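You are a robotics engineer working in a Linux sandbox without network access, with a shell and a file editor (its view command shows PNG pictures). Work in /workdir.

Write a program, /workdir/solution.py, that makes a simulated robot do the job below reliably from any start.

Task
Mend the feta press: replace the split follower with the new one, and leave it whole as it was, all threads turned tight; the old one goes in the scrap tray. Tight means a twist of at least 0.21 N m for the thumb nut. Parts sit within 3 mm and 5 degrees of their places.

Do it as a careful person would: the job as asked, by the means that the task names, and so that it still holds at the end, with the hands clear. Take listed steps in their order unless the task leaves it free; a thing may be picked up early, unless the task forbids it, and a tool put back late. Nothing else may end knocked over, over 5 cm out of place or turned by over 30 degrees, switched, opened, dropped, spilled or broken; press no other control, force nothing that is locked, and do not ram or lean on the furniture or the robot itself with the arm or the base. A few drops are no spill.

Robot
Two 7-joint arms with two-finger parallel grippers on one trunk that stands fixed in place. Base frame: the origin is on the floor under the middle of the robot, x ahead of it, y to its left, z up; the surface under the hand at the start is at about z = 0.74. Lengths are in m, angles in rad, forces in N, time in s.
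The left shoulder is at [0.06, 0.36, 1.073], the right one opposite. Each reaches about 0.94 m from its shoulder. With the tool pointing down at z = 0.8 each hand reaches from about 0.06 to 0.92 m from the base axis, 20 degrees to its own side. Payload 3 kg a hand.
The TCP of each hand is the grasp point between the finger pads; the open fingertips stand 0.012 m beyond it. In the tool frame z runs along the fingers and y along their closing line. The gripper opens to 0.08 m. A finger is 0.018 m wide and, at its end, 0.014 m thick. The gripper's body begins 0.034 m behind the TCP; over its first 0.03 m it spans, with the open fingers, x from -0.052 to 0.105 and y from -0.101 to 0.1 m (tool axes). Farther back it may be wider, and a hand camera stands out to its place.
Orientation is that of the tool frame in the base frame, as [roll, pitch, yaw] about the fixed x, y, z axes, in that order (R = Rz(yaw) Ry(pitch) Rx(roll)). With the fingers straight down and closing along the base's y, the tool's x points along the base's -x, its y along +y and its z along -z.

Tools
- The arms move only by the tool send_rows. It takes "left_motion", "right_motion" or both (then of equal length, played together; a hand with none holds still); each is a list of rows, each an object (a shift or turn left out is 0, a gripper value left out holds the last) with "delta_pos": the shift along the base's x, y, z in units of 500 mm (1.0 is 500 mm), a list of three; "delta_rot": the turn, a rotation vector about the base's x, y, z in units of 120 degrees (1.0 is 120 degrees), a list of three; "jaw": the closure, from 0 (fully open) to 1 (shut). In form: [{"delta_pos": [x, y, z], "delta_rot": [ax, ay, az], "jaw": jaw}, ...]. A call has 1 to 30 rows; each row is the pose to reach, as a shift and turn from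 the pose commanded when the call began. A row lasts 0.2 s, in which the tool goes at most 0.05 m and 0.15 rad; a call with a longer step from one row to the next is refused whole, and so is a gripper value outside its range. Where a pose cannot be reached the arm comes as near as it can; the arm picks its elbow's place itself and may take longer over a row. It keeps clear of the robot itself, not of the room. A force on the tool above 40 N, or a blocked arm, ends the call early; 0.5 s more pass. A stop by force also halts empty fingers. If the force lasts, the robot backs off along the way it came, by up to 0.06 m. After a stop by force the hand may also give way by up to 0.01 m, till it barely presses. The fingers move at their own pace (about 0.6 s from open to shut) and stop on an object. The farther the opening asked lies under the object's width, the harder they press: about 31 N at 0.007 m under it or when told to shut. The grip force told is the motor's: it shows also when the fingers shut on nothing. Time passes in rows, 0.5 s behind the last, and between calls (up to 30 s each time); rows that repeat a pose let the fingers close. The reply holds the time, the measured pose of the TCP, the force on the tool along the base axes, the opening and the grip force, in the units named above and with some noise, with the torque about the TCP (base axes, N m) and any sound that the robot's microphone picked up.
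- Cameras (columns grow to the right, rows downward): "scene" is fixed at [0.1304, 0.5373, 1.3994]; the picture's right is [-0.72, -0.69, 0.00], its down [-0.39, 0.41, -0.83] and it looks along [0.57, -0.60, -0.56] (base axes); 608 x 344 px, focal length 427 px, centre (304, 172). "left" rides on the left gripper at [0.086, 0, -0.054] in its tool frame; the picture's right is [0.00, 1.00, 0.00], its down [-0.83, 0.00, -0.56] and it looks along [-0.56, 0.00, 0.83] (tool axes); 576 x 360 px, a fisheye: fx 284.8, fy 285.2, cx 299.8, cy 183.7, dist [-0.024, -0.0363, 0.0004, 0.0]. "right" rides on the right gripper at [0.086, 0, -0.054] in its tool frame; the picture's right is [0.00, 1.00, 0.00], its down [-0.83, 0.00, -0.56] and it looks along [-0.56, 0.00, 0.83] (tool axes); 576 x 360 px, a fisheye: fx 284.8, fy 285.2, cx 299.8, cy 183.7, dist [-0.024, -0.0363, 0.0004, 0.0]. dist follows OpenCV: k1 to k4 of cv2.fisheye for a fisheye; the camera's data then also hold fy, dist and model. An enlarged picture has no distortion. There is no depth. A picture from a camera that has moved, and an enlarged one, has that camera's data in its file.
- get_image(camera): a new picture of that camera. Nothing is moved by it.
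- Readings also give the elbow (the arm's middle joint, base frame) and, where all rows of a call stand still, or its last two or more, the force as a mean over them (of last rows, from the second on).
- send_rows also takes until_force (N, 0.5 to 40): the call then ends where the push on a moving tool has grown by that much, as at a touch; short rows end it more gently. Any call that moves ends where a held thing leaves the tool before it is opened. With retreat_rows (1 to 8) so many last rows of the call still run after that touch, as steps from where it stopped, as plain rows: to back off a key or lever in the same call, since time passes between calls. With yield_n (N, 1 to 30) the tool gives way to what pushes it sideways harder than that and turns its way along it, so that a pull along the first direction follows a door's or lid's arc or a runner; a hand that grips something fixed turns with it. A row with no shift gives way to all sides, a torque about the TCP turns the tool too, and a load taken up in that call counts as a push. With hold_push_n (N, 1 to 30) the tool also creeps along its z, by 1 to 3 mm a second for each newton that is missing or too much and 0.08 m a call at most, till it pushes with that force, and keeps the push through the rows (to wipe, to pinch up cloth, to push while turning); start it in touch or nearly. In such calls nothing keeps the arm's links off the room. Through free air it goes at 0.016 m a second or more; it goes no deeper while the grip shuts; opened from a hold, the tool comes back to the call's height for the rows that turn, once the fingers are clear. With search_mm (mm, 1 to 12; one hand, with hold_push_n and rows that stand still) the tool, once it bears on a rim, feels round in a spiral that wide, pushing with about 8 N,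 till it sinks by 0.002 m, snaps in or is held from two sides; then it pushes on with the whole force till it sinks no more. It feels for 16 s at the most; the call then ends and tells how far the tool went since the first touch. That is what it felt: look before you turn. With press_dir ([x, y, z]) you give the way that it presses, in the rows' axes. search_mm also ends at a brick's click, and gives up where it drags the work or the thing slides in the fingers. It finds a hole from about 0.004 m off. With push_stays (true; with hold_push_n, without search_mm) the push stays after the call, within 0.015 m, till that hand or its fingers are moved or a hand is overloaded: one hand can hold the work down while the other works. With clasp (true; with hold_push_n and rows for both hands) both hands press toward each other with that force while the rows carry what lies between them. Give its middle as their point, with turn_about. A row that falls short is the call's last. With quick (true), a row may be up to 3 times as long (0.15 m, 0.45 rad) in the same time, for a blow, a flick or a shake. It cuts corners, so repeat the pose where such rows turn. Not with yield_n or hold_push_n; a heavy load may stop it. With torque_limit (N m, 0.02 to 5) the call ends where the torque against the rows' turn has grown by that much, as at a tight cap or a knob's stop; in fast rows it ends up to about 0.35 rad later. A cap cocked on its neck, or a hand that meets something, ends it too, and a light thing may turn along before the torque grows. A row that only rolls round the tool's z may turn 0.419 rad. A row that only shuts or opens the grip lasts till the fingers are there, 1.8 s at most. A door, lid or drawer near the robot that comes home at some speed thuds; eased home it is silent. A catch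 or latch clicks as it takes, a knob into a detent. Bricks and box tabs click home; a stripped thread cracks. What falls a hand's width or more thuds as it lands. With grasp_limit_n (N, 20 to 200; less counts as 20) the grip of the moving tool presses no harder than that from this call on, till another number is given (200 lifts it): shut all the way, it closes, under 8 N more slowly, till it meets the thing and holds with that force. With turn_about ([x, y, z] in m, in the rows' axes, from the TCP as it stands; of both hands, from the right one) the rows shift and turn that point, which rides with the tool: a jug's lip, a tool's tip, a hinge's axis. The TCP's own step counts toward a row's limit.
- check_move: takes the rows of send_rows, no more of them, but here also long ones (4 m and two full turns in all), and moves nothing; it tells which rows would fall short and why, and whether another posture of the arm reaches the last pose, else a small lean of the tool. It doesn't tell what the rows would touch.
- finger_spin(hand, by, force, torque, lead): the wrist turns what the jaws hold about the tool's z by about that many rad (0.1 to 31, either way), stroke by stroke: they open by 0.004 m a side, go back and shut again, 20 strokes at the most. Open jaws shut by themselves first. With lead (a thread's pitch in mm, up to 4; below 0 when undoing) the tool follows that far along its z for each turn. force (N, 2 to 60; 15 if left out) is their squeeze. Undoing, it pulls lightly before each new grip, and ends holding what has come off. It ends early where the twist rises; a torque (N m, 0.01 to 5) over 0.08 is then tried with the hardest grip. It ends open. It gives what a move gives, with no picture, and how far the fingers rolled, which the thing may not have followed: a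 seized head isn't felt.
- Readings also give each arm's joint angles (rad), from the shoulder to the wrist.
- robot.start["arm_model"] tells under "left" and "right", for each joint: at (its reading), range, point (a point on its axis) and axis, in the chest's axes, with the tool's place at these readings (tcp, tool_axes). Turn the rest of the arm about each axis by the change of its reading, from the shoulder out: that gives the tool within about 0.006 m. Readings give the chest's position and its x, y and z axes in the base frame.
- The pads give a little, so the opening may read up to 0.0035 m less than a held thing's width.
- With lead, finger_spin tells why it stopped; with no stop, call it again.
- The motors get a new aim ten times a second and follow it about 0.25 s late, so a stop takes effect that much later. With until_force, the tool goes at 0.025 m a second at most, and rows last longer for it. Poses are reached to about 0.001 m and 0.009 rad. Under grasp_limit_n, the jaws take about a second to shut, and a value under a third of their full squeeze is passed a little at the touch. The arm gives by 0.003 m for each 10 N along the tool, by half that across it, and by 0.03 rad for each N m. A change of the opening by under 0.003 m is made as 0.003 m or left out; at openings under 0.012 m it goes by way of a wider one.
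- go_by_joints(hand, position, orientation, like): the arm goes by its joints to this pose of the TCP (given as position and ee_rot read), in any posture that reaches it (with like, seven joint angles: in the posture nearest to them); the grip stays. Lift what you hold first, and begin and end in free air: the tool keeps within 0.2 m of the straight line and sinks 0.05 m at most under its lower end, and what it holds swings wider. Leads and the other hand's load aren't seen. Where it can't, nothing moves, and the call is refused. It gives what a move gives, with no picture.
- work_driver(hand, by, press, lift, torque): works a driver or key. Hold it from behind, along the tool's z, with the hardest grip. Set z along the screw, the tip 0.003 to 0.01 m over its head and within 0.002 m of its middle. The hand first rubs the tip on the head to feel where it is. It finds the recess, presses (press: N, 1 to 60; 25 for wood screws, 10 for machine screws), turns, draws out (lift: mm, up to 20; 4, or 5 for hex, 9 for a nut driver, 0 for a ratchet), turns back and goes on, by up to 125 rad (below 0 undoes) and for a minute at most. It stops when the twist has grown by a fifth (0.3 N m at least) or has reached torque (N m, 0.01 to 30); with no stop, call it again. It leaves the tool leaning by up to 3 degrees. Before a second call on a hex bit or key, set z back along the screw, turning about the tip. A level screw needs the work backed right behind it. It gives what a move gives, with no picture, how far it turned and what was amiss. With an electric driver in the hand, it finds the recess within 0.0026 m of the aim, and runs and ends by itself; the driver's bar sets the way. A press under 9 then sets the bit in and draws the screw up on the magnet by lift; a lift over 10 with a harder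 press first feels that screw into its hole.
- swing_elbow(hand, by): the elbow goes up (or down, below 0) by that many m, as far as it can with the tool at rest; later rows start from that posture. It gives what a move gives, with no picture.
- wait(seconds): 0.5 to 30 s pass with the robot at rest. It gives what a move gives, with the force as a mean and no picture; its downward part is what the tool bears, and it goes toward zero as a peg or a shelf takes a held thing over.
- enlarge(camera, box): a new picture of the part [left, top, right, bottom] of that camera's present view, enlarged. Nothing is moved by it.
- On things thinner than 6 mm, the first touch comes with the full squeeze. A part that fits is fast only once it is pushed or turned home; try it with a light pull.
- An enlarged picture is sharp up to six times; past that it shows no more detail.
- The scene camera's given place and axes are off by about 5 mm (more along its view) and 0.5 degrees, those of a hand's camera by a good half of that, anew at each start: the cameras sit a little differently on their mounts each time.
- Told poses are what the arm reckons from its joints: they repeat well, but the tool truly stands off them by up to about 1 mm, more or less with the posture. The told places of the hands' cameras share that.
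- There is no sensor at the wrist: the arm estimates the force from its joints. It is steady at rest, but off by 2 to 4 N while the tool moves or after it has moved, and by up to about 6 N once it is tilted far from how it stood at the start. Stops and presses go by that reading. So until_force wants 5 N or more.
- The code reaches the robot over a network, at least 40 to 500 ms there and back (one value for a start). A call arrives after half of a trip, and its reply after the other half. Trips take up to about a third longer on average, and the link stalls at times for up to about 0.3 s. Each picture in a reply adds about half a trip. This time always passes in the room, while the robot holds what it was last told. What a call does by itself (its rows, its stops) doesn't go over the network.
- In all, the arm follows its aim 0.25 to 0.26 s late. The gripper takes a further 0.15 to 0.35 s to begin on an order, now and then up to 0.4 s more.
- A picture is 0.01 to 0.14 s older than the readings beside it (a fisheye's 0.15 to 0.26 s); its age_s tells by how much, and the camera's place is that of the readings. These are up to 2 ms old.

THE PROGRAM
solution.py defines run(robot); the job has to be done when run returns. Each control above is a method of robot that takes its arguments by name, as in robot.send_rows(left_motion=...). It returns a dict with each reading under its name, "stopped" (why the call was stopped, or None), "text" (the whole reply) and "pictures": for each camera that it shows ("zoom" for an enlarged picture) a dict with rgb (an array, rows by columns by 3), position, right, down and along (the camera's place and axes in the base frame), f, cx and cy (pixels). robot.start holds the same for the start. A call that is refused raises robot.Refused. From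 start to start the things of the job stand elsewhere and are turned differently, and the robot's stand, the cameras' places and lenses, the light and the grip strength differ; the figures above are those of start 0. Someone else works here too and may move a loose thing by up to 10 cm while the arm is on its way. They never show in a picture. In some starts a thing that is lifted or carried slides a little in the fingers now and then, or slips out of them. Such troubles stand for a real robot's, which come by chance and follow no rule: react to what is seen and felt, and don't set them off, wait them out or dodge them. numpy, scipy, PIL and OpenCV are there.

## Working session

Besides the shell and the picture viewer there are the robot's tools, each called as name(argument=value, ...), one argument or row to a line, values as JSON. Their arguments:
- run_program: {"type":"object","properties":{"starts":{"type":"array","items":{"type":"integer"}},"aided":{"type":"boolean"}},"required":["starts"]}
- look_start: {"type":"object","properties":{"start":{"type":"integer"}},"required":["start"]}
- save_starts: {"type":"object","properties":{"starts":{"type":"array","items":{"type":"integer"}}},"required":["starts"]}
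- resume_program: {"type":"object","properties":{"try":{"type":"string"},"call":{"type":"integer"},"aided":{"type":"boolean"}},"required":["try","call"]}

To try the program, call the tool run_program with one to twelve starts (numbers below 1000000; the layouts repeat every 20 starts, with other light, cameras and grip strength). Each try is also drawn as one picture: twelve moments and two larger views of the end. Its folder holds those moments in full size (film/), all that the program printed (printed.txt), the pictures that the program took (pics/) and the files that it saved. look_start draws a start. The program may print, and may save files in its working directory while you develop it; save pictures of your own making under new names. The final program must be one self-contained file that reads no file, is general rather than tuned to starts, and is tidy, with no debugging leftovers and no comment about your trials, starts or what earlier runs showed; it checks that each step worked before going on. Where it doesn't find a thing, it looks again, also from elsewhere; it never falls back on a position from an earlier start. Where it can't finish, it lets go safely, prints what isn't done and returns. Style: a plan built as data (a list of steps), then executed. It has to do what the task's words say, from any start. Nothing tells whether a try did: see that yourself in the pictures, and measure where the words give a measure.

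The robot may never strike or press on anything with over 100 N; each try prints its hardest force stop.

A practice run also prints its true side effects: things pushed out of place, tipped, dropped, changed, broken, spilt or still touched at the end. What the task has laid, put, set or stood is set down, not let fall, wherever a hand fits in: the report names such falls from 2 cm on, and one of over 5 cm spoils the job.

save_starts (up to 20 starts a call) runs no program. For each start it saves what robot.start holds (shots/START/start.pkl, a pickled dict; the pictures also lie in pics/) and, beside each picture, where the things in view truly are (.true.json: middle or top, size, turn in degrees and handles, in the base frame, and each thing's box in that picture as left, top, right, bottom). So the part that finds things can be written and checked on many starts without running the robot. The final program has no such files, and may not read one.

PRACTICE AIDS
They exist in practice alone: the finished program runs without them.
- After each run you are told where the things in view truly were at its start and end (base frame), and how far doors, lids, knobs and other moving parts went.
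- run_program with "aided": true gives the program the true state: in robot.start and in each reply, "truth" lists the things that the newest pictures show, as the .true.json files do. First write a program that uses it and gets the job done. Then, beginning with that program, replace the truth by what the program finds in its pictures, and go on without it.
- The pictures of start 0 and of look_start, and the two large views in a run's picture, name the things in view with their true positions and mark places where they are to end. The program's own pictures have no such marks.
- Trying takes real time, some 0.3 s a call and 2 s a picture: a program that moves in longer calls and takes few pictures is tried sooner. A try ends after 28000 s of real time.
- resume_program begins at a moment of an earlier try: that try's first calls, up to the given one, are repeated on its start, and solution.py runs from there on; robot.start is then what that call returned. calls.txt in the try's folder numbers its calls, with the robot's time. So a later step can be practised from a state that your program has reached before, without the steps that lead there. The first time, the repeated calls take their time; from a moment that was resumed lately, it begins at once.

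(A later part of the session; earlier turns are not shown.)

run_program(
  starts=[44,45,46,47,48,49,50,51,56,57,58,59],
)

```text
start 44: the program ran to its end; ended at 1240 s after 795 calls; force stops 0; side effects: none; picture: runs/018_start44/film.png
truly, at the start (base frame, m): press base middle [0.623, 0.015, 0.828], turned -74.0 degrees; cheese hoop middle [0.623, 0.015, 0.799], turned -74.0 degrees; new follower middle [0.642, -0.184, 0.794], turned -40.0 degrees; crossbar middle [0.623, 0.015, 0.867], turned -74.0 degrees; nylon spacer middle [0.603, 0.087, 0.885], turned -74.0 degrees; nylon spacer middle [0.643, -0.057, 0.885], turned -74.0 degrees; thumb nut middle [0.603, 0.087, 0.903], turned -74.0 degrees; thumb nut middle [0.643, -0.057, 0.903], turned -74.0 degrees; split follower middle [0.623, 0.015, 0.814], turned -74.0 degrees; feta scrap top [0.68, 0.227, 0.753], turned -90.0 degrees; press board middle [0.638, -0.027, 0.744], turned -90.0 degrees; scrap tray middle [0.68, 0.227, 0.761], turned -90.0 degrees
truly, at the end (base frame, m): press base middle [0.622, 0.014, 0.828], turned -76.0 degrees; cheese hoop middle [0.623, 0.014, 0.799], turned -76.0 degrees; new follower middle [0.623, 0.014, 0.814], turned -68.0 degrees; crossbar middle [0.621, 0.015, 0.867], turned -76.0 degrees; nylon spacer middle [0.603, 0.087, 0.885], turned -67.0 degrees; nylon spacer middle [0.64, -0.058, 0.885], turned -67.0 degrees; thumb nut middle [0.603, 0.087, 0.903], turned -21.0 degrees; thumb nut middle [0.64, -0.058, 0.903], turned 28.0 degrees; split follower middle [0.678, 0.227, 0.798], turned -47.0 degrees; feta scrap top [0.68, 0.227, 0.753], turned -90.0 degrees; red t-shirt middle [0.718, -0.516, 0.772], its own corners (two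 of the hem, then the upper outer ends) [[0.639, -0.52, 0.741], [0.711, -0.512, 0.741], [0.767, -0.614, 0.741], [0.663, -0.439, 0.741]], the middle of its top edge [0.802, -0.538, 0.745], 20% lying open
nudge [-1.4, 1.0] [-0.9, 0.1]
wring -0.07
wring 0.04
wring 0.56
wring 0.52
wring 0.40
wring 0.42
The press has its new follower and is tight again; the split one is in the scrap tray.

start 45: the program ran to its end; ended at 1134 s after 811 calls; force stops 0; side effects: none; picture: runs/018_start45/film.png
truly, at the start (base frame, m): press base middle [0.58, -0.038, 0.828], turned -73.0 degrees; cheese hoop middle [0.58, -0.038, 0.799], turned -73.0 degrees; new follower middle [0.572, -0.277, 0.794], turned 63.0 degrees; crossbar middle [0.58, -0.038, 0.867], turned -73.0 degrees; nylon spacer middle [0.558, 0.034, 0.885], turned -73.0 degrees; nylon spacer middle [0.601, -0.11, 0.885], turned -73.0 degrees; thumb nut middle [0.558, 0.034, 0.903], turned -73.0 degrees; thumb nut middle [0.601, -0.11, 0.903], turned -73.0 degrees; split follower middle [0.58, -0.038, 0.814], turned -73.0 degrees; feta scrap top [0.628, 0.169, 0.753], turned -89.0 degrees; scrap tray middle [0.628, 0.169, 0.761], turned -89.0 degrees; press board middle [0.595, -0.086, 0.744], turned -89.0 degrees
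truly, at the end (base frame, m): press base middle [0.572, -0.045, 0.828], turned -77.0 degrees; cheese hoop middle [0.573, -0.045, 0.799], turned -78.0 degrees; new follower middle [0.573, -0.045, 0.814], turned 29.0 degrees; crossbar middle [0.573, -0.046, 0.867], turned -78.0 degrees; nylon spacer middle [0.557, 0.028, 0.885], turned -62.0 degrees; nylon spacer middle [0.589, -0.119, 0.885], turned -73.0 degrees; thumb nut middle [0.556, 0.028, 0.903], turned 35.0 degrees; thumb nut middle [0.589, -0.118, 0.903], turned -38.0 degrees; split follower middle [0.626, 0.17, 0.798], turned -43.0 degrees; feta scrap top [0.628, 0.17, 0.753], turned -89.0 degrees; red t-shirt middle [0.668, -0.566, 0.772], its own corners (two of the hem, then the upper outer ends) [[0.589, -0.57, 0.741], [0.661, -0.562, 0.741], [0.717, -0.664, 0.741], [0.613, -0.489, 0.741]], the middle of its top edge [0.752, -0.588, 0.745], 20% lying open
nudge [-1.1, 2.3] [-0.6, 1.3]
wring 0.05
wring 0.09
wring 0.39
wring 0.46
wring 0.48
wring 0.48
The press has its new follower and is tight again; the split one is in the scrap tray.

start 46: the program ran to its end; ended at 1194 s after 847 calls; force stops 0; side effects: none; picture: runs/018_start46/film.png
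truly, at the start (base frame, m): press base middle [0.607, 0.071, 0.828], turned -92.0 degrees; cheese hoop middle [0.607, 0.071, 0.799], turned -92.0 degrees; new follower middle [0.546, -0.175, 0.794], turned -69.0 degrees; crossbar middle [0.607, 0.071, 0.867], turned -92.0 degrees; nylon spacer middle [0.61, 0.146, 0.885], turned -92.0 degrees; nylon spacer middle [0.604, -0.004, 0.885], turned -92.0 degrees; thumb nut middle [0.61, 0.146, 0.903], turned -92.0 degrees; thumb nut middle [0.604, -0.004, 0.903], turned -92.0 degrees; split follower middle [0.607, 0.071, 0.814], turned -92.0 degrees; feta scrap top [0.631, 0.261, 0.753], turned -89.0 degrees; scrap tray middle [0.631, 0.261, 0.761], turned -89.0 degrees
truly, at the end (base frame, m): press base middle [0.608, 0.07, 0.828], turned -92.0 degrees; cheese hoop middle [0.609, 0.07, 0.799], turned -92.0 degrees; new follower middle [0.609, 0.071, 0.814], turned -22.0 degrees; crossbar middle [0.608, 0.07, 0.867], turned -92.0 degrees; nylon spacer middle [0.611, 0.145, 0.884], turned -83.0 degrees; nylon spacer middle [0.604, -0.005, 0.886], turned -95.0 degrees; thumb nut middle [0.61, 0.145, 0.902], turned -104.0 degrees; thumb nut middle [0.605, -0.005, 0.903], turned 154.0 degrees; split follower middle [0.63, 0.26, 0.798], turned -116.0 degrees; feta scrap top [0.631, 0.261, 0.753], turned -89.0 degrees; red t-shirt middle [0.668, -0.516, 0.772], its own corners (two of the hem, then the upper outer ends) [[0.589, -0.52, 0.741], [0.661, -0.512, 0.741], [0.717, -0.614, 0.741], [0.613, -0.439, 0.741]], the middle of its top edge [0.752, -0.538, 0.745], 20% lying open; scrap tray middle [0.631, 0.261, 0.761], turned -89.0 degrees
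nudge [-1.7, 1.2] [-1.0, 1.3]
wring -0.01
wring 0.01
wring -0.15
wring 0.36
wring 0.47
wring 0.51
wring 0.48
The press has its new follower and is tight again; the split one is in the scrap tray.

start 47: the program ran to its end; ended at 1277 s after 876 calls; force stops 0; side effects: none; picture: runs/018_start47/film.png
truly, at the start (base frame, m): press base middle [0.604, -0.05, 0.828], turned -70.0 degrees; cheese hoop middle [0.604, -0.05, 0.799], turned -70.0 degrees; new follower middle [0.56, -0.232, 0.794], turned 1.0 degrees; crossbar middle [0.604, -0.05, 0.867], turned -70.0 degrees; nylon spacer middle [0.578, 0.021, 0.885], turned -70.0 degrees; nylon spacer middle [0.629, -0.12, 0.885], turned -70.0 degrees; thumb nut middle [0.578, 0.021, 0.903], turned -70.0 degrees; thumb nut middle [0.629, -0.12, 0.903], turned -70.0 degrees; split follower middle [0.604, -0.05, 0.814], turned -70.0 degrees; feta scrap top [0.636, 0.218, 0.753], turned -89.0 degrees; scrap tray middle [0.636, 0.218, 0.761], turned -89.0 degrees; press board middle [0.599, -0.038, 0.744], turned -89.0 degrees
truly, at the end (base frame, m): press base middle [0.602, -0.05, 0.828], turned -72.0 degrees; cheese hoop middle [0.603, -0.048, 0.799], turned -72.0 degrees; new follower middle [0.604, -0.048, 0.814], turned -28.0 degrees; crossbar middle [0.603, -0.049, 0.867], turned -72.0 degrees; nylon spacer middle [0.58, 0.022, 0.885], turned -7.0 degrees; nylon spacer middle [0.626, -0.121, 0.885], turned -68.0 degrees; thumb nut middle [0.579, 0.022, 0.903], turned -144.0 degrees; thumb nut middle [0.625, -0.121, 0.903], turned -116.0 degrees; split follower middle [0.635, 0.217, 0.798], turned -44.0 degrees; feta scrap top [0.636, 0.218, 0.753], turned -89.0 degrees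; red t-shirt middle [0.668, -0.516, 0.772], its own corners (two of the hem, then the upper outer ends) [[0.589, -0.52, 0.741], [0.661, -0.512, 0.741], [0.717, -0.614, 0.741], [0.613, -0.439, 0.741]], the middle of its top edge [0.752, -0.538, 0.745], 20% lying open; scrap tray middle [0.636, 0.218, 0.761], turned -89.0 degrees
Trouble: the crossbar has slipped from the right hand
nudge [-1.4, 0.4] [-0.6, 0.1]
Trouble: the left nut has slipped from the left hand
Trouble: the left nut is not yet seen to stand upright
wring 0.06
wring 0.05
wring 0.38
wring 0.40
wring 0.47
wring 0.68
The press has its new follower and is tight again; the split one is in the scrap tray.

start 48: the program ran to its end; ended at 1168 s after 861 calls; force stops 0; side effects: none; picture: runs/018_start48/film.png
truly, at the start (base frame, m): press base middle [0.604, -0.053, 0.828], turned -86.0 degrees; cheese hoop middle [0.604, -0.053, 0.799], turned -86.0 degrees; new follower middle [0.577, -0.258, 0.794], turned -172.0 degrees; crossbar middle [0.604, -0.053, 0.867], turned -86.0 degrees; nylon spacer middle [0.598, 0.022, 0.885], turned -86.0 degrees; nylon spacer middle [0.61, -0.128, 0.885], turned -86.0 degrees; thumb nut middle [0.598, 0.022, 0.903], turned -86.0 degrees; thumb nut middle [0.61, -0.128, 0.903], turned -86.0 degrees; split follower middle [0.604, -0.053, 0.814], turned -86.0 degrees; feta scrap top [0.617, 0.236, 0.753], turned -87.0 degrees; scrap tray middle [0.617, 0.236, 0.761], turned -87.0 degrees; press board middle [0.589, -0.021, 0.744], turned -87.0 degrees
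truly, at the end (base frame, m): press base middle [0.603, -0.057, 0.828], turned -91.0 degrees; cheese hoop middle [0.603, -0.057, 0.799], turned -90.0 degrees; new follower middle [0.604, -0.057, 0.814], turned -125.0 degrees; crossbar middle [0.602, -0.057, 0.867], turned -91.0 degrees; nylon spacer middle [0.603, 0.018, 0.885], turned -72.0 degrees; nylon spacer middle [0.601, -0.132, 0.885], turned -88.0 degrees; thumb nut middle [0.604, 0.018, 0.902], turned -89.0 degrees; thumb nut middle [0.602, -0.132, 0.903], turned 17.0 degrees; split follower middle [0.615, 0.236, 0.798], turned -137.0 degrees; feta scrap top [0.617, 0.235, 0.753], turned -87.0 degrees; red t-shirt middle [0.668, -0.566, 0.772], its own corners (two of the hem, then the upper outer ends) [[0.589, -0.57, 0.741], [0.661, -0.562, 0.741], [0.717, -0.664, 0.741], [0.613, -0.489, 0.741]], the middle of its top edge [0.752, -0.588, 0.745], 20% lying open; scrap tray middle [0.617, 0.235, 0.761], turned -87.0 degrees
wring -0.06
wring 0.03
wring 0.13
wring 0.28
wring 0.46
wring 0.36
wring 0.32
wring 0.48
The press has its new follower and is tight again; the split one is in the scrap tray.

start 49: the program ran to its end; ended at 1159 s after 886 calls; force stops 0; side effects: none; picture: runs/018_start49/film.png
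truly, at the start (base frame, m): press base middle [0.62, -0.021, 0.828], turned -85.0 degrees; cheese hoop middle [0.62, -0.021, 0.799], turned -85.0 degrees; new follower middle [0.625, -0.217, 0.794], turned 161.0 degrees; crossbar middle [0.62, -0.021, 0.867], turned -85.0 degrees; nylon spacer middle [0.614, 0.054, 0.885], turned -85.0 degrees; nylon spacer middle [0.627, -0.095, 0.885], turned -85.0 degrees; thumb nut middle [0.614, 0.054, 0.903], turned -85.0 degrees; thumb nut middle [0.627, -0.095, 0.903], turned -85.0 degrees; split follower middle [0.62, -0.021, 0.814], turned -85.0 degrees; feta scrap top [0.683, 0.239, 0.753], turned -91.0 degrees; scrap tray middle [0.683, 0.239, 0.761], turned -91.0 degrees; press leaflet middle [0.894, -0.107, 0.873], turned -90.0 degrees
truly, at the end (base frame, m): press base middle [0.62, -0.016, 0.828], turned -86.0 degrees; cheese hoop middle [0.62, -0.017, 0.799], turned -85.0 degrees; new follower middle [0.62, -0.017, 0.814], turned -119.0 degrees; crossbar middle [0.62, -0.017, 0.867], turned -86.0 degrees; nylon spacer middle [0.614, 0.058, 0.885], turned -56.0 degrees; nylon spacer middle [0.626, -0.091, 0.885], turned -82.0 degrees; thumb nut middle [0.615, 0.058, 0.903], turned 156.0 degrees; thumb nut middle [0.626, -0.091, 0.903], turned 12.0 degrees; split follower middle [0.685, 0.239, 0.798], turned -138.0 degrees; feta scrap top [0.683, 0.239, 0.753], turned -91.0 degrees; red t-shirt middle [0.718, -0.566, 0.772], its own corners (two of the hem, then the upper outer ends) [[0.639, -0.57, 0.741], [0.711, -0.562, 0.741], [0.767, -0.664, 0.741], [0.663, -0.489, 0.741]], the middle of its top edge [0.802, -0.588, 0.745], 20% lying open
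wring -0.05
wring 0.01
wring 0.04
wring 0.32
wring 0.49
wring 0.50
wring 0.51
The press has its new follower and is tight again; the split one is in the scrap tray.

start 50: the program ran to its end; ended at 1250 s after 771 calls; force stops 0; side effects: none; picture: runs/018_start50/film.png
truly, at the start (base frame, m): press base middle [0.604, -0.075, 0.828], turned -87.0 degrees; cheese hoop middle [0.604, -0.075, 0.799], turned -87.0 degrees; new follower middle [0.615, -0.262, 0.794], turned 102.0 degrees; crossbar middle [0.604, -0.075, 0.867], turned -87.0 degrees; nylon spacer middle [0.6, 0.0, 0.885], turned -87.0 degrees; nylon spacer middle [0.608, -0.15, 0.885], turned -87.0 degrees; thumb nut middle [0.6, 0.0, 0.903], turned -87.0 degrees; thumb nut middle [0.608, -0.15, 0.903], turned -87.0 degrees; split follower middle [0.604, -0.075, 0.814], turned -87.0 degrees; feta scrap top [0.629, 0.18, 0.753], turned -91.0 degrees; press board middle [0.585, -0.075, 0.744], turned -91.0 degrees; scrap tray middle [0.629, 0.18, 0.761], turned -91.0 degrees; press leaflet middle [0.836, -0.116, 0.873], turned -90.0 degrees
truly, at the end (base frame, m): press base middle [0.6, -0.078, 0.828], turned -91.0 degrees; cheese hoop middle [0.601, -0.077, 0.799], turned -91.0 degrees; new follower middle [0.601, -0.078, 0.814], turned 89.0 degrees; crossbar middle [0.598, -0.078, 0.867], turned -91.0 degrees; nylon spacer middle [0.6, -0.003, 0.885], turned -71.0 degrees; nylon spacer middle [0.597, -0.153, 0.885], turned -86.0 degrees; thumb nut middle [0.602, -0.003, 0.902], turned -78.0 degrees; thumb nut middle [0.598, -0.153, 0.903], turned 24.0 degrees; split follower middle [0.626, 0.181, 0.798], turned -140.0 degrees; feta scrap top [0.629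, 0.18, 0.753], turned -91.0 degrees; red t-shirt middle [0.668, -0.566, 0.772], its own corners (two of the hem, then the upper outer ends) [[0.589, -0.57, 0.741], [0.661, -0.562, 0.741], [0.717, -0.664, 0.741], [0.613, -0.489, 0.741]], the middle of its top edge [0.752, -0.588, 0.745], 20% lying open
nudge [-1.2, 2.1] [-1.5, 1.6]
wring 0.05
wring 0.01
wring 0.38
wring 0.43
wring 0.53
wring 0.45
The press has its new follower and is tight again; the split one is in the scrap tray.

start 51: the program ran to its end; ended at 1401 s after 784 calls; force stops 0; side effects: none; picture: runs/018_start51/film.png
truly, at the start (base frame, m): press base middle [0.603, -0.047, 0.828], turned -103.0 degrees; cheese hoop middle [0.603, -0.047, 0.799], turned -103.0 degrees; new follower middle [0.567, -0.235, 0.794], turned -79.0 degrees; crossbar middle [0.603, -0.047, 0.867], turned -103.0 degrees; nylon spacer middle [0.619, 0.026, 0.885], turned -103.0 degrees; nylon spacer middle [0.586, -0.121, 0.885], turned -103.0 degrees; thumb nut middle [0.619, 0.026, 0.903], turned -103.0 degrees; thumb nut middle [0.586, -0.121, 0.903], turned -103.0 degrees; split follower middle [0.603, -0.047, 0.814], turned -103.0 degrees; feta scrap top [0.621, 0.197, 0.753], turned -90.0 degrees; scrap tray middle [0.621, 0.197, 0.761], turned -90.0 degrees; press leaflet middle [0.838, -0.206, 0.873], turned -91.0 degrees
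truly, at the end (base frame, m): press base middle [0.598, -0.047, 0.828], turned -104.0 degrees; cheese hoop middle [0.599, -0.047, 0.799], turned -104.0 degrees; new follower middle [0.599, -0.048, 0.814], turned -66.0 degrees; crossbar middle [0.598, -0.048, 0.867], turned -105.0 degrees; nylon spacer middle [0.618, 0.025, 0.885], turned -104.0 degrees; nylon spacer middle [0.58, -0.12, 0.885], turned -105.0 degrees; thumb nut middle [0.617, 0.025, 0.903], turned 41.0 degrees; thumb nut middle [0.58, -0.12, 0.903], turned -62.0 degrees; split follower middle [0.62, 0.198, 0.798], turned -139.0 degrees; feta scrap top [0.621, 0.198, 0.753], turned -90.0 degrees; red t-shirt middle [0.668, -0.616, 0.772], its own corners (two of the hem, then the upper outer ends) [[0.589, -0.62, 0.741], [0.661, -0.612, 0.741], [0.717, -0.714, 0.741], [0.613, -0.539, 0.741]], the middle of its top edge [0.752, -0.638, 0.745], 20% lying open; scrap tray middle [0.621, 0.198, 0.761], turned -90.0 degrees
nudge [-2.2, 0.6] [-1.1, 1.3]
wring -0.03
wring 0.07
wring 0.46
wring 0.55
wring 0.63
wring 0.54
The press has its new follower and is tight again; the split one is in the scrap tray.

start 56: the program ran to its end; ended at 1178 s after 875 calls; force stops 0; side effects: none; picture: runs/018_start56/film.png
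truly, at the start (base frame, m): press base middle [0.605, -0.05, 0.828], turned -105.0 degrees; cheese hoop middle [0.605, -0.05, 0.799], turned -105.0 degrees; new follower middle [0.582, -0.31, 0.794], turned -162.0 degrees; crossbar middle [0.605, -0.05, 0.867], turned -105.0 degrees; nylon spacer middle [0.624, 0.023, 0.885], turned -105.0 degrees; nylon spacer middle [0.586, -0.122, 0.885], turned -105.0 degrees; thumb nut middle [0.624, 0.023, 0.903], turned -105.0 degrees; thumb nut middle [0.586, -0.122, 0.903], turned -105.0 degrees; split follower middle [0.605, -0.05, 0.814], turned -105.0 degrees; feta scrap top [0.622, 0.195, 0.753], turned -88.0 degrees; scrap tray middle [0.622, 0.195, 0.761], turned -88.0 degrees
truly, at the end (base frame, m): press base middle [0.597, -0.048, 0.828], turned -111.0 degrees; cheese hoop middle [0.597, -0.046, 0.799], turned -111.0 degrees; new follower middle [0.598, -0.047, 0.814], turned -132.0 degrees; crossbar middle [0.597, -0.047, 0.867], turned -111.0 degrees; nylon spacer middle [0.623, 0.023, 0.885], turned -97.0 degrees; nylon spacer middle [0.571, -0.117, 0.885], turned -115.0 degrees; thumb nut middle [0.624, 0.022, 0.903], turned 152.0 degrees; thumb nut middle [0.571, -0.118, 0.903], turned 150.0 degrees; split follower middle [0.621, 0.193, 0.798], turned -141.0 degrees; feta scrap top [0.622, 0.195, 0.753], turned -88.0 degrees; red t-shirt middle [0.668, -0.566, 0.772], its own corners (two of the hem, then the upper outer ends) [[0.589, -0.57, 0.741], [0.661, -0.562, 0.741], [0.717, -0.664, 0.741], [0.613, -0.489, 0.741]], the middle of its top edge [0.752, -0.588, 0.745], 20% lying open; scrap tray middle [0.622, 0.195, 0.761], turned -88.0 degrees
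nudge [-1.0, 0.9] [-0.7, 1.1]
nudge [-0.7, 2.2] [-0.8, 1.5]
wring 0.03
wring -0.03
wring 0.30
wring 0.46
wring 0.27
wring 0.42
wring 0.39
wring 0.64
The press has its new follower and is tight again; the split one is in the scrap tray.

start 57: the program ran to its end; ended at 1098 s after 853 calls; force stops 0; side effects: none; picture: runs/018_start57/film.png
truly, at the start (base frame, m): press base middle [0.612, 0.076, 0.828], turned -104.0 degrees; cheese hoop middle [0.612, 0.076, 0.799], turned -104.0 degrees; new follower middle [0.554, -0.118, 0.794], turned -146.0 degrees; crossbar middle [0.612, 0.076, 0.867], turned -104.0 degrees; nylon spacer middle [0.63, 0.149, 0.885], turned -104.0 degrees; nylon spacer middle [0.593, 0.004, 0.885], turned -104.0 degrees; thumb nut middle [0.63, 0.149, 0.903], turned -104.0 degrees; thumb nut middle [0.593, 0.004, 0.903], turned -104.0 degrees; split follower middle [0.612, 0.076, 0.814], turned -104.0 degrees; feta scrap top [0.629, 0.296, 0.753], turned -89.0 degrees; scrap tray middle [0.629, 0.296, 0.761], turned -89.0 degrees; press board middle [0.594, 0.041, 0.744], turned -89.0 degrees
truly, at the end (base frame, m): press base middle [0.61, 0.077, 0.828], turned -105.0 degrees; cheese hoop middle [0.61, 0.077, 0.799], turned -105.0 degrees; new follower middle [0.609, 0.077, 0.814], turned -106.0 degrees; crossbar middle [0.61, 0.077, 0.867], turned -104.0 degrees; nylon spacer middle [0.629, 0.15, 0.885], turned -99.0 degrees; nylon spacer middle [0.591, 0.005, 0.885], turned -106.0 degrees; thumb nut middle [0.629, 0.149, 0.903], turned -68.0 degrees; thumb nut middle [0.591, 0.004, 0.903], turned 119.0 degrees; split follower middle [0.629, 0.295, 0.798], turned -134.0 degrees; feta scrap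 top [0.629, 0.296, 0.753], turned -89.0 degrees; red t-shirt middle [0.668, -0.465, 0.772], its own corners (two of the hem, then the upper outer ends) [[0.589, -0.47, 0.741], [0.661, -0.461, 0.741], [0.718, -0.564, 0.741], [0.613, -0.389, 0.741]], the middle of its top edge [0.752, -0.488, 0.745], 20% lying open; scrap tray middle [0.629, 0.296, 0.761], turned -89.0 degrees
nudge [1.9, 2.7] [1.3, 1.3]
wring 0.03
wring -0.04
wring 0.11
wring 0.45
wring 0.43
wring 0.58
wring 0.44
The press has its new follower and is tight again; the split one is in the scrap tray.

start 58: the program ran to its end; ended at 1090 s after 788 calls; force stops 0; side effects: none; picture: runs/018_start58/film.png
truly, at the start (base frame, m): press base middle [0.63, 0.034, 0.828], turned -114.0 degrees; cheese hoop middle [0.63, 0.034, 0.799], turned -114.0 degrees; new follower middle [0.65, -0.252, 0.794], turned -14.0 degrees; crossbar middle [0.63, 0.034, 0.867], turned -114.0 degrees; nylon spacer middle [0.66, 0.103, 0.885], turned -114.0 degrees; nylon spacer middle [0.6, -0.034, 0.885], turned -114.0 degrees; thumb nut middle [0.66, 0.103, 0.903], turned -114.0 degrees; thumb nut middle [0.6, -0.034, 0.903], turned -114.0 degrees; split follower middle [0.63, 0.034, 0.814], turned -114.0 degrees; feta scrap top [0.681, 0.246, 0.753], turned -91.0 degrees; scrap tray middle [0.681, 0.246, 0.761], turned -91.0 degrees; press board middle [0.638, -0.008, 0.744], turned -91.0 degrees
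truly, at the end (base frame, m): press base middle [0.631, 0.034, 0.828], turned -113.0 degrees; cheese hoop middle [0.631, 0.034, 0.799], turned -113.0 degrees; new follower middle [0.631, 0.034, 0.814], turned 9.0 degrees; crossbar middle [0.63, 0.034, 0.867], turned -113.0 degrees; nylon spacer middle [0.66, 0.103, 0.885], turned -95.0 degrees; nylon spacer middle [0.602, -0.036, 0.885], turned -112.0 degrees; thumb nut middle [0.66, 0.103, 0.903], turned 179.0 degrees; thumb nut middle [0.601, -0.035, 0.903], turned -40.0 degrees; split follower middle [0.68, 0.245, 0.798], turned -136.0 degrees; feta scrap top [0.681, 0.246, 0.753], turned -91.0 degrees; red t-shirt middle [0.718, -0.515, 0.772], its own corners (two of the hem, then the upper outer ends) [[0.639, -0.52, 0.741], [0.711, -0.511, 0.741], [0.768, -0.614, 0.741], [0.663, -0.439, 0.741]], the middle of its top edge [0.802, -0.538, 0.745], 20% lying open; scrap tray middle [0.681, 0.246, 0.761], turned -91.0 degrees
wring -0.10
wring -0.01
wring 0.48
wring 0.57
wring 0.47
wring 0.53
The press has its new follower and is tight again; the split one is in the scrap tray.

start 59: the program ran to its end; ended at 1197 s after 907 calls; force stops 0; side effects: none; picture: runs/018_start59/film.png
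truly, at the start (base frame, m): press base middle [0.665, -0.078, 0.828], turned -99.0 degrees; cheese hoop middle [0.665, -0.078, 0.799], turned -99.0 degrees; new follower middle [0.634, -0.24, 0.794], turned 179.0 degrees; crossbar middle [0.665, -0.078, 0.867], turned -99.0 degrees; nylon spacer middle [0.676, -0.004, 0.885], turned -99.0 degrees; nylon spacer middle [0.653, -0.152, 0.885], turned -99.0 degrees; thumb nut middle [0.676, -0.004, 0.903], turned -99.0 degrees; thumb nut middle [0.653, -0.152, 0.903], turned -99.0 degrees; split follower middle [0.665, -0.078, 0.814], turned -99.0 degrees; feta scrap top [0.682, 0.203, 0.753], turned -93.0 degrees; scrap tray middle [0.682, 0.203, 0.761], turned -93.0 degrees; press board middle [0.627, -0.05, 0.744], turned -93.0 degrees
truly, at the end (base frame, m): press base middle [0.658, -0.078, 0.828], turned -97.0 degrees; cheese hoop middle [0.659, -0.079, 0.799], turned -97.0 degrees; new follower middle [0.658, -0.078, 0.814], turned -174.0 degrees; crossbar middle [0.658, -0.077, 0.867], turned -97.0 degrees; nylon spacer middle [0.666, -0.004, 0.884], turned -75.0 degrees; nylon spacer middle [0.649, -0.153, 0.885], turned -134.0 degrees; thumb nut middle [0.667, -0.003, 0.902], turned -161.0 degrees; thumb nut middle [0.649, -0.152, 0.903], turned -94.0 degrees; split follower middle [0.681, 0.2, 0.798], turned -137.0 degrees; feta scrap top [0.682, 0.202, 0.753], turned -93.0 degrees; red t-shirt middle [0.718, -0.516, 0.772], its own corners (two of the hem, then the upper outer ends) [[0.639, -0.52, 0.741], [0.711, -0.512, 0.741], [0.767, -0.614, 0.741], [0.663, -0.439, 0.741]], the middle of its top edge [0.802, -0.538, 0.745], 20% lying open
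Trouble: the new follower is not seen in the hoop
nudge [0.3, -1.5] [-0.0, -0.9]
nudge [1.0, -1.5] [0.1, -0.4]
nudge [0.5, -0.2] [1.0, -1.6]
wring -0.04
wring 0.11
wring -0.02
wring 0.30
wring 0.36
wring 0.50
wring 0.54
wring 0.50
The press has its new follower and is tight again; the split one is in the scrap tray.
```

```bash
cd /workdir && for s in 47 59 56; do echo == $s; grep "STEP\|TROUBLE\|DROP\|HEARD\|NUDGE\|BASE" runs/018_start$s/log.txt | cut -c1-220; done; cat t22.py
```

```text
== 47
   0.0 STEP survey
   2.9 STEP calibrate right
  43.7 STEP calibrate left
  72.4 STEP take_off left nut
 206.0 STEP take_off right nut
 355.0 STEP take_off right spacer
 383.7 STEP take_off left spacer
 418.5 STEP take_off crossbar
 441.9    HEARD ['heard: thud']
 443.8 TROUBLE Trouble('the crossbar has slipped from the right hand') 
 443.8 STEP recover
 489.6 STEP take_off crossbar
 489.6 STEP scrap split follower
 526.4 STEP put_on new follower
 564.1 STEP centre new follower
 570.8  BASE [601.0, -51.5, 749.0] yaw 18.0 
 570.8  NUDGE [-1.4, 0.4, 0.0] [-0.6, 0.1, 0.0]
 596.4  BASE [601.3, -51.7, 749.0] yaw 18.1 
 596.4 STEP put_on crossbar
 616.2  BASE [600.3, -50.9, 749.0] yaw 18.0 
 628.4 STEP put_on left spacer
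 664.9 STEP put_on right spacer
 698.6 STEP run_down right nut 0.0
 818.6 STEP run_down left nut 0.0012
 841.1 TROUBLE Trouble('the left nut has slipped from the left hand') 
 841.1 STEP recover
 912.5 TROUBLE Trouble('the left nut is not yet seen to stand upright') 
 912.5 STEP recover
 958.3 STEP run_down left nut 0.0012
1058.9 STEP tighten left nut
1219.7 STEP tighten right nut
1271.2 STEP withdraw
== 59
   0.0 STEP survey
   3.4 STEP calibrate right
  46.3 STEP calibrate left
  74.2 STEP take_off left nut
 224.0 STEP take_off right nut
 355.7 STEP take_off right spacer
 385.3 STEP take_off left spacer
 414.3 STEP take_off crossbar
 442.8 STEP scrap split follower
 479.6 STEP put_on new follower
 516.5 STEP centre new follower
 522.9  BASE [659.4, -79.3, 749.0] yaw -6.8 
 522.9 TROUBLE Trouble('the new follower is not seen in the hoop') 
 522.9 STEP recover
 527.0 STEP centre new follower
 529.6  BASE [659.6, -79.0, 749.0] yaw -6.8 
 529.6  NUDGE [0.3, -1.5, 0.0] [-0.0, -0.9, 0.0]
 556.9  BASE [659.4, -78.5, 749.0] yaw -6.6 
 556.9  NUDGE [1.0, -1.5, 0.0] [0.1, -0.4, 0.0]
 579.8  BASE [659.4, -79.1, 749.0] yaw -6.7 
 579.8  NUDGE [0.5, -0.2, 0.0] [1.0, -1.6, 0.0]
 602.9  BASE [659.6, -79.2, 749.0] yaw -6.7 
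 602.9 STEP put_on crossbar
 623.7  BASE [659.4, -78.2, 749.0] yaw -6.9 
 636.0 STEP put_on left spacer
 666.1 STEP put_on right spacer
 697.4 STEP run_down right nut 0.0
 818.5 STEP run_down left nut 0.0012
 931.5 STEP tighten left nut
1136.3 STEP tighten right nut
1191.2 STEP withdraw
== 56
   0.0 STEP survey
   3.0 STEP calibrate right
  48.4 STEP calibrate left
  76.6 STEP take_off left nut
 215.9 STEP take_off right nut
 355.5 STEP take_off right spacer
 383.8 STEP take_off left spacer
 418.4 STEP take_off crossbar
 450.8 STEP scrap split follower
 486.0 STEP put_on new follower
 523.8 STEP centre new follower
 530.3  BASE [599.8, -49.8, 749.0] yaw -16.8 
 530.3  NUDGE [-1.0, 0.9, 0.0] [-0.7, 1.1, 0.0]
 552.4  BASE [599.5, -50.2, 749.0] yaw -16.8 
 552.4  NUDGE [-0.7, 2.2, 0.0] [-0.8, 1.5, 0.0]
 574.3  BASE [599.3, -50.4, 749.0] yaw -16.6 
 574.3 STEP put_on crossbar
 594.4  BASE [599.1, -49.9, 749.0] yaw -16.9 
 609.5 STEP put_on left spacer
 645.0 STEP put_on right spacer
 679.2 STEP run_down right nut 0.0
 792.2 STEP run_down left nut 0.0012
 897.8 STEP tighten left nut
1095.3 STEP tighten right nut
1172.4 STEP withdraw
import re,glob,ast,numpy as np
for f in sorted(glob.glob('runs/01[1236]*/log.txt')):
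    L=open(f).read().split('\n'); on=False; rows=[]
    for l in L:
        if 'STEP put_on new follower' in l: on=True
        if 'STEP put_on crossbar' in l: on=False
        m=re.search(r'GAUGE \d+_(\w)_(hoop|press|new_follower) OK .*?(\[.*?\]) d .*TRUE d(\[.*?\])',l)
        if on and m: p=np.array(ast.literal_eval(m[3])); d=np.array(ast.literal_eval(m[4])); rows.append((m[2],p,p-d))
    H=[r for r in rows if r[0]=='hoop']; P=[r for r in rows if r[0]=='press']; F=[r for r in rows if r[0]=='new_follower']
    if H and P and F:
        b=P[-1][2]; r=lambda v:np.round(v[:2],1).tolist()
        print(f.split('/')[1],'hoop-base true',r(H[-1][2]-b),'base err',r(P[-1][1]-b),'hoop err',r(H[-1][1]-H[-1][2]),'follower-base true',r(F[-1][2]-b))
```

View /workdir/runs/018_start47/film.png

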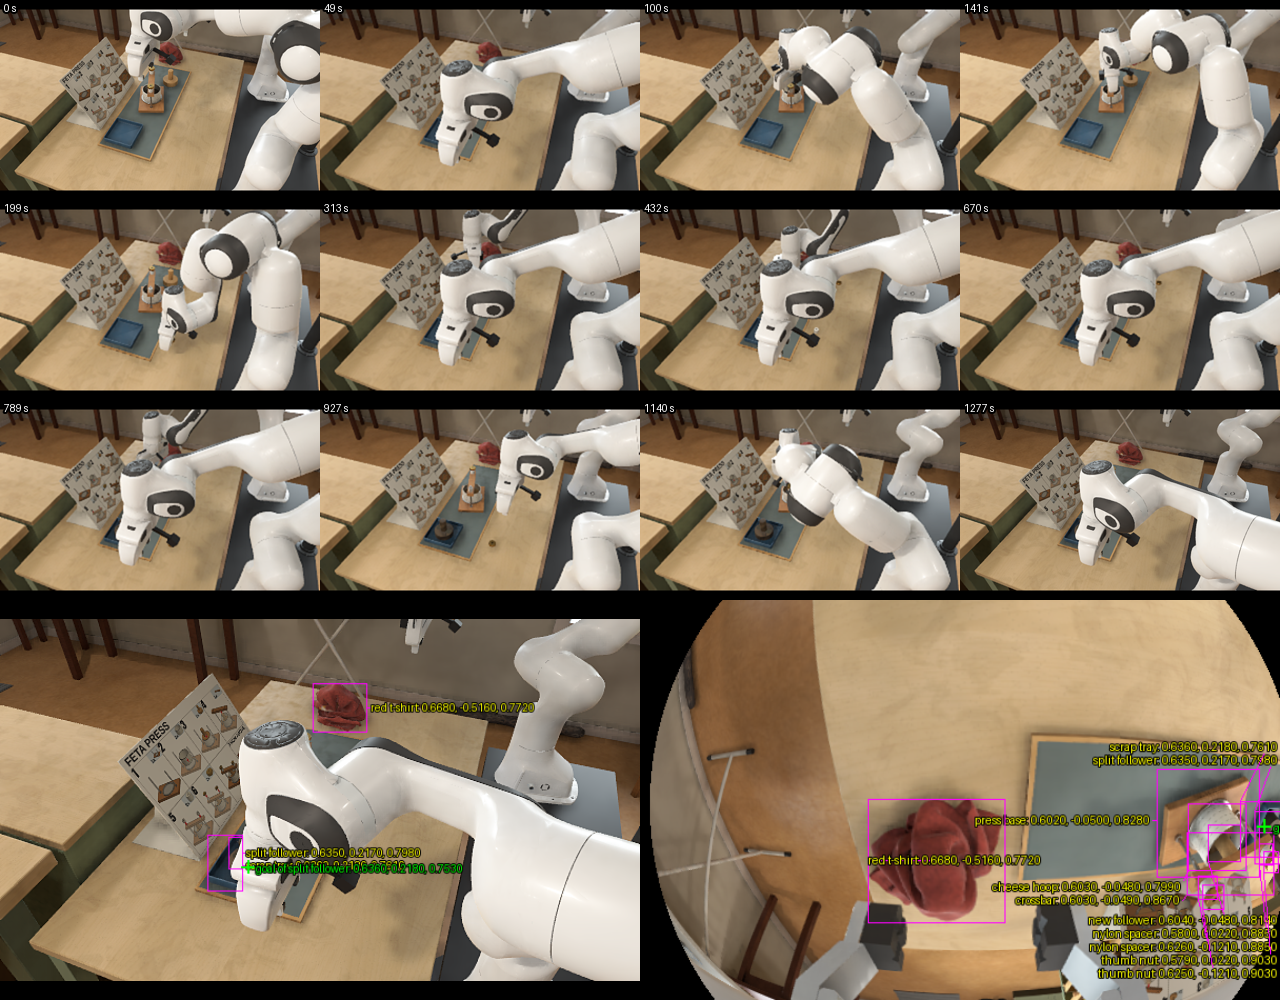

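```bash
cd /workdir && for s in 47 59 56; do echo == $s; awk '/STEP centre/{f=1} /STEP put_on left spacer/{f=0} f' runs/018_start$s/log.txt | grep -v "^ *[0-9.]*   #" | cut -c1-200; done
```

```text
== 47
 564.1 STEP centre new follower
 567.9  GAUGE 094_r_left_stud OK 0.76/0.56 w0.00 [577.8, 20.0, 907.0] d [-1.0, 0.4, 0.0] yaw 19.8 tilt 0.0  
 569.4  GAUGE 095_r_right_stud OK 0.74/0.63 w0.04 [624.5, -122.8, 907.0] d [-5.1, -1.3, 0.0] yaw 19.8 tilt 0.0  
 570.8  GAUGE 096_r_right_stud OK 0.68/0.61 w0.04 [624.2, -123.0, 907.0] d [-0.3, -0.2, 0.0] yaw 19.8 tilt 0.0  
 570.8  BASE [601.0, -51.5, 749.0] yaw 18.0 
 570.8  GAUGE 097_r_hoop OK 0.95/0.84 w0.23 [600.3, -51.3, 769.0] d [-0.6, 0.1, 0.0] yaw 18.0 tilt 0.0  
 570.8  GAUGE 098_r_new_follower OK 0.76/0.49 w0.24 [599.6, -51.1, 769.0] d [-0.8, 0.3, 0.0] yaw 18.0 tilt 0.0  
 570.8  NUDGE [-1.4, 0.4, 0.0] [-0.6, 0.1, 0.0]
 575.6  GAUGE 099_r_new_follower OK 0.76/0.43 w0.24 [600.1, -50.2, 769.0] d [0.5, 0.9, 0.0] yaw 18.0 tilt 0.0  
 579.0  GAUGE 100_r_new_follower OK 0.72/0.45 w0.22 [600.2, -51.0, 769.0] d [0.1, -0.8, 0.0] yaw 18.0 tilt 0.0  
 594.8  GAUGE 101_r_left_stud OK 0.76/0.47 w0.00 [578.0, 19.8, 907.0] d [0.2, -0.1, 0.0] yaw 18.0 tilt 0.0  
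 596.4  GAUGE 102_r_right_stud OK 0.83/0.64 w0.04 [624.6, -123.1, 907.0] d [0.5, -0.3, 0.0] yaw 18.0 tilt 0.0  
 596.4  BASE [601.3, -51.7, 749.0] yaw 18.1 
 596.4  GAUGE 103_r_hoop OK 0.96/0.86 w0.23 [601.4, -51.2, 769.0] d [0.0, 0.5, 0.0] yaw 18.1 tilt 0.0  
 596.4  GAUGE 104_r_new_follower OK 0.78/0.52 w0.23 [602.4, -51.1, 769.0] d [1.1, 0.2, 0.0] yaw 18.1 tilt 0.0  
 596.4 STEP put_on crossbar
 602.9  GAUGE 105_r_crossbar OK 0.94/0.80 w0.22 [405.4, -47.2, 739.7] d [-0.2, 0.4, -0.1] yaw -0.9 tilt 0.4  
 605.7  GAUGE 106_r_crossbar OK 0.89/0.76 w0.20 [405.5, -47.0, 739.7] d [0.1, 0.2, 0.1] yaw -1.0 tilt 0.3  
 610.2  GAUGE 107_r_crossbar OK 0.86/0.74 w0.19 [405.0, -47.0, 754.6] d [-0.5, -0.0, -0.2] yaw -1.0 tilt 0.3 grip [-0.1, 0.5, 17.0] 
 614.1  GAUGE 108_r_left_stud OK 0.79/0.63 w0.01 [577.2, 20.4, 907.0] d [-0.9, 0.8, 0.0] yaw 18.1 tilt 0.0  
 616.2  GAUGE 109_r_right_stud OK 0.75/0.52 w0.01 [623.4, -122.3, 907.0] d [-1.2, 0.7, 0.0] yaw 18.1 tilt 0.0  
 616.2  BASE [600.3, -50.9, 749.0] yaw 18.0 
 616.2  GAUGE 110_r_crossbar OK 0.88/0.75 w0.24 [572.3, -108.2, 942.5] d [0.3, 0.4, -0.4] yaw 18.0 tilt 0.2 grip [-0.4, 0.1, 17.4] 
 628.4  GAUGE 111_r_crossbar OK 0.89/0.68 w0.25 [600.6, -51.0, 858.9] d [-0.1, 0.4, -2.1] yaw 17.5 tilt 0.9  
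== 59
 516.5 STEP centre new follower
 520.2  GAUGE 090_r_left_stud OK 0.78/0.55 w0.03 [668.3, -4.7, 907.0] d [1.0, -0.1, 0.0] yaw -8.6 tilt 0.0  
 521.6  GAUGE 091_r_right_stud OK 0.67/0.55 w0.05 [650.7, -153.4, 907.0] d [5.7, -0.4, 0.0] yaw -8.6 tilt 0.0  
 522.9  GAUGE 092_r_right_stud OK 0.73/0.59 w0.05 [650.6, -153.9, 907.0] d [-0.1, -0.5, 0.0] yaw -8.6 tilt 0.0  
 522.9  BASE [659.4, -79.3, 749.0] yaw -6.8 
 522.9  GAUGE 093_r_hoop FAIL 0.46/0.37 w0.23 [656.0, -79.3, 769.0] d [-3.5, 0.0, 0.0] yaw -7.0 tilt 0.0  
 522.9 TROUBLE Trouble('the new follower is not seen in the hoop') 
 522.9 STEP recover
 527.0  GAUGE 094_r_new_follower OK 0.70/0.54 w0.23 [659.7, -80.3, 769.0] d [0.3, -1.0, 0.0] yaw -6.8 tilt 0.0  
 527.0 STEP centre new follower
 528.3  GAUGE 095_r_left_stud OK 0.75/0.55 w0.03 [668.4, -4.6, 907.0] d [0.1, 0.2, 0.0] yaw -6.8 tilt 0.0  
 529.6  GAUGE 096_r_right_stud OK 0.67/0.46 w0.05 [650.8, -153.3, 907.0] d [0.2, 0.4, 0.0] yaw -6.8 tilt 0.0  
 529.6  BASE [659.6, -79.0, 749.0] yaw -6.8 
 529.6  GAUGE 097_r_hoop OK 0.99/0.90 w0.22 [659.6, -79.9, 769.0] d [-0.0, -0.9, 0.0] yaw -6.8 tilt 0.0  
 529.6  GAUGE 098_r_new_follower OK 0.57/0.34 w0.23 [659.9, -80.5, 769.0] d [0.3, -0.6, 0.0] yaw -6.8 tilt 0.0  
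 529.6  NUDGE [0.3, -1.5, 0.0] [-0.0, -0.9, 0.0]
 534.2  GAUGE 099_r_new_follower OK 0.78/0.44 w0.23 [659.6, -81.0, 769.0] d [-0.3, -0.5, 0.0] yaw -6.8 tilt 0.0  
 537.5  GAUGE 100_r_new_follower OK 0.69/0.33 w0.24 [659.5, -80.3, 769.0] d [-0.1, 0.7, 0.0] yaw -6.8 tilt 0.0  
 555.6  GAUGE 101_r_left_stud OK 0.75/0.63 w0.03 [668.1, -3.8, 907.0] d [-0.3, 0.7, 0.0] yaw -6.8 tilt 0.0  
 556.9  GAUGE 102_r_right_stud OK 0.69/0.49 w0.05 [650.7, -153.3, 907.0] d [-0.1, 0.2, 0.0] yaw -6.8 tilt 0.0  
 556.9  BASE [659.4, -78.5, 749.0] yaw -6.6 
 556.9  GAUGE 103_r_hoop OK 0.99/0.90 w0.23 [659.5, -78.9, 769.0] d [0.1, -0.4, 0.0] yaw -6.6 tilt 0.0  
 556.9  GAUGE 104_r_new_follower OK 0.72/0.49 w0.23 [660.4, -80.0, 769.0] d [0.9, -1.1, 0.0] yaw -6.6 tilt 0.0  
 556.9  NUDGE [1.0, -1.5, 0.0] [0.1, -0.4, 0.0]
 561.3  GAUGE 105_r_new_follower OK 0.76/0.39 w0.22 [659.4, -80.1, 769.0] d [-0.9, -0.1, 0.0] yaw -6.6 tilt 0.0  
 564.6  GAUGE 106_r_new_follower OK 0.68/0.36 w0.23 [660.1, -79.7, 769.0] d [0.7, 0.3, 0.0] yaw -6.6 tilt 0.0  
 578.5  GAUGE 107_r_left_stud OK 0.75/0.53 w0.03 [668.1, -4.6, 907.0] d [0.0, -0.5, 0.0] yaw -6.6 tilt 0.0  
 579.8  GAUGE 108_r_right_stud OK 0.76/0.60 w0.05 [650.6, -153.6, 907.0] d [-0.0, -0.6, 0.0] yaw -6.6 tilt 0.0  
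 579.8  BASE [659.4, -79.1, 749.0] yaw -6.7 
 579.8  GAUGE 109_r_hoop OK 0.98/0.90 w0.22 [660.3, -80.7, 769.0] d [1.0, -1.6, 0.0] yaw -6.7 tilt 0.0  
 579.8  GAUGE 110_r_new_follower OK 0.81/0.71 w0.22 [659.9, -79.3, 769.0] d [-0.4, 1.4, 0.0] yaw -6.7 tilt 0.0  
 579.8  NUDGE [0.5, -0.2, 0.0] [1.0, -1.6, 0.0]
 584.3  GAUGE 111_r_new_follower OK 0.78/0.40 w0.23 [659.4, -79.3, 769.0] d [-0.5, -0.0, 0.0] yaw -6.7 tilt 0.0  
 587.6  GAUGE 112_r_new_follower OK 0.66/0.31 w0.22 [659.0, -79.2, 769.0] d [-0.4, 0.1, 0.0] yaw -6.7 tilt 0.0  
 601.6  GAUGE 113_r_left_stud OK 0.73/0.51 w0.03 [668.3, -4.9, 907.0] d [0.2, -0.3, 0.0] yaw -6.7 tilt 0.0  
 602.9  GAUGE 114_r_right_stud OK 0.70/0.54 w0.05 [650.8, -153.5, 907.0] d [0.2, 0.1, 0.0] yaw -6.7 tilt 0.0  
 602.9  BASE [659.6, -79.2, 749.0] yaw -6.7 
 602.9  GAUGE 115_r_hoop OK 0.99/0.90 w0.23 [659.9, -79.5, 769.0] d [0.3, -0.3, 0.0] yaw -6.7 tilt 0.0  
 602.9  GAUGE 116_r_new_follower OK 0.73/0.59 w0.23 [659.1, -79.4, 769.0] d [-0.8, 0.1, 0.0] yaw -6.7 tilt 0.0  
 602.9 STEP put_on crossbar
 609.0  GAUGE 117_r_crossbar OK 0.95/0.81 w0.23 [443.8, -61.1, 739.0] d [-0.1, -0.1, -0.1] yaw -4.6 tilt 0.2  
 611.9  GAUGE 118_r_crossbar OK 0.90/0.76 w0.23 [443.8, -60.8, 740.1] d [-0.1, 0.4, 1.1] yaw -4.6 tilt 0.7  
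 617.6  GAUGE 119_r_crossbar OK 0.88/0.70 w0.23 [443.6, -61.5, 754.4] d [0.2, -0.2, -0.7] yaw -4.6 tilt 0.2 grip [0.5, -0.3, 17.7] 
 621.8  GAUGE 120_r_left_stud OK 0.75/0.60 w0.04 [668.3, -4.5, 907.0] d [-0.0, 0.2, 0.0] yaw -6.7 tilt 0.0  
 623.7  GAUGE 121_r_right_stud OK 0.76/0.59 w0.04 [650.4, -152.0, 907.0] d [-0.4, 1.7, 0.0] yaw -6.7 tilt 0.0  
 623.7  BASE [659.4, -78.2, 749.0] yaw -6.9 
 623.7  GAUGE 122_r_crossbar OK 0.88/0.76 w0.25 [609.8, -118.9, 939.9] d [-0.4, -0.2, -2.2] yaw -7.0 tilt 0.2 grip [0.7, 0.1, 20.0] 
 636.0  GAUGE 123_r_crossbar OK 0.86/0.65 w0.19 [659.5, -77.3, 858.6] d [0.0, 0.9, -1.6] yaw -7.1 tilt 0.5  
== 56
 523.8 STEP centre new follower
 527.7  GAUGE 092_r_left_stud OK 0.69/0.51 w-0.00 [621.5, 22.2, 907.0] d [-1.5, -0.6, 0.0] yaw -14.3 tilt 0.0  
 529.0  GAUGE 093_r_right_stud OK 0.72/0.55 w0.00 [578.1, -121.9, 907.0] d [-7.9, 0.6, 0.0] yaw -14.3 tilt 0.0  
 530.3  GAUGE 094_r_right_stud OK 0.73/0.52 w0.00 [578.1, -121.7, 907.0] d [0.0, 0.2, 0.0] yaw -14.3 tilt 0.0  
 530.3  BASE [599.8, -49.8, 749.0] yaw -16.8 
 530.3  GAUGE 095_r_hoop OK 0.96/0.87 w0.20 [599.1, -48.7, 769.0] d [-0.7, 1.1, 0.0] yaw -16.8 tilt 0.0  
 530.3  GAUGE 096_r_new_follower OK 0.71/0.59 w0.20 [598.9, -48.8, 769.0] d [-0.3, -0.1, 0.0] yaw -16.8 tilt 0.0  
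 530.3  NUDGE [-1.0, 0.9, 0.0] [-0.7, 1.1, 0.0]
 534.7  GAUGE 097_r_new_follower OK 0.77/0.41 w0.19 [598.7, -48.9, 769.0] d [-0.1, -0.1, 0.0] yaw -16.8 tilt 0.0  
 538.0  GAUGE 098_r_new_follower OK 0.74/0.42 w0.19 [599.4, -48.3, 769.0] d [0.7, 0.6, 0.0] yaw -16.8 tilt 0.0  
 551.1  GAUGE 099_r_left_stud OK 0.73/0.53 w-0.00 [621.2, 21.6, 907.0] d [-0.3, -0.5, 0.0] yaw -16.8 tilt 0.0  
 552.4  GAUGE 100_r_right_stud OK 0.76/0.59 w0.00 [577.9, -121.9, 907.0] d [-0.3, -0.3, 0.0] yaw -16.8 tilt 0.0  
 552.4  BASE [599.5, -50.2, 749.0] yaw -16.8 
 552.4  GAUGE 101_r_hoop OK 0.99/0.90 w0.20 [598.8, -48.7, 769.0] d [-0.8, 1.5, 0.0] yaw -16.8 tilt 0.0  
 552.4  GAUGE 102_r_new_follower OK 0.72/0.55 w0.20 [598.9, -48.0, 769.0] d [0.1, 0.6, 0.0] yaw -16.8 tilt 0.0  
 552.4  NUDGE [-0.7, 2.2, 0.0] [-0.8, 1.5, 0.0]
 556.9  GAUGE 103_r_new_follower OK 0.74/0.39 w0.20 [599.5, -48.0, 769.0] d [0.7, -0.0, 0.0] yaw -16.8 tilt 0.0  
 560.2  GAUGE 104_r_new_follower OK 0.75/0.43 w0.19 [599.3, -47.4, 769.0] d [-0.3, 0.7, 0.0] yaw -16.8 tilt 0.0  
 573.0  GAUGE 105_r_left_stud OK 0.71/0.51 w-0.00 [620.7, 21.1, 907.0] d [-0.5, -0.5, 0.0] yaw -16.8 tilt 0.0  
 574.3  GAUGE 106_r_right_stud OK 0.72/0.53 w0.00 [577.9, -121.9, 907.0] d [-0.0, 0.0, 0.0] yaw -16.8 tilt 0.0  
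 574.3  BASE [599.3, -50.4, 749.0] yaw -16.6 
 574.3  GAUGE 107_r_hoop OK 0.98/0.90 w0.20 [598.6, -48.9, 769.0] d [-0.7, 1.5, 0.0] yaw -16.6 tilt 0.0  
 574.3  GAUGE 108_r_new_follower OK 0.74/0.60 w0.20 [599.4, -48.9, 769.0] d [0.8, 0.0, 0.0] yaw -16.6 tilt 0.0  
 574.3 STEP put_on crossbar
 581.1  GAUGE 109_r_crossbar OK 0.91/0.72 w0.22 [406.3, -62.6, 739.7] d [-0.1, -0.4, -0.1] yaw 3.8 tilt 0.4  
 583.9  GAUGE 110_r_crossbar OK 0.87/0.73 w0.19 [406.3, -62.4, 739.6] d [-0.0, 0.2, -0.1] yaw 3.8 tilt 0.2  
 588.3  GAUGE 111_r_crossbar OK 0.88/0.71 w0.20 [406.2, -62.4, 755.1] d [-0.2, 0.2, 0.5] yaw 3.8 tilt 0.1 grip [-0.1, 0.3, 16.4] 
 592.5  GAUGE 112_r_left_stud OK 0.73/0.59 w0.01 [620.8, 21.4, 907.0] d [-0.0, -0.1, 0.0] yaw -16.6 tilt 0.0  
 594.4  GAUGE 113_r_right_stud OK 0.73/0.59 w0.00 [577.5, -121.1, 907.0] d [-0.3, 1.1, 0.0] yaw -16.6 tilt 0.0  
 594.4  BASE [599.1, -49.9, 749.0] yaw -16.9 
 594.4  GAUGE 114_r_crossbar OK 0.85/0.73 w0.22 [542.8, -80.0, 942.8] d [-0.3, -0.4, -1.0] yaw -16.7 tilt 0.1 grip [0.3, 0.5, 17.5] 
 609.5  GAUGE 115_r_crossbar OK 0.84/0.69 w0.13 [598.7, -49.1, 858.6] d [-0.3, 0.3, 0.9] yaw -17.0 tilt 0.4  
```

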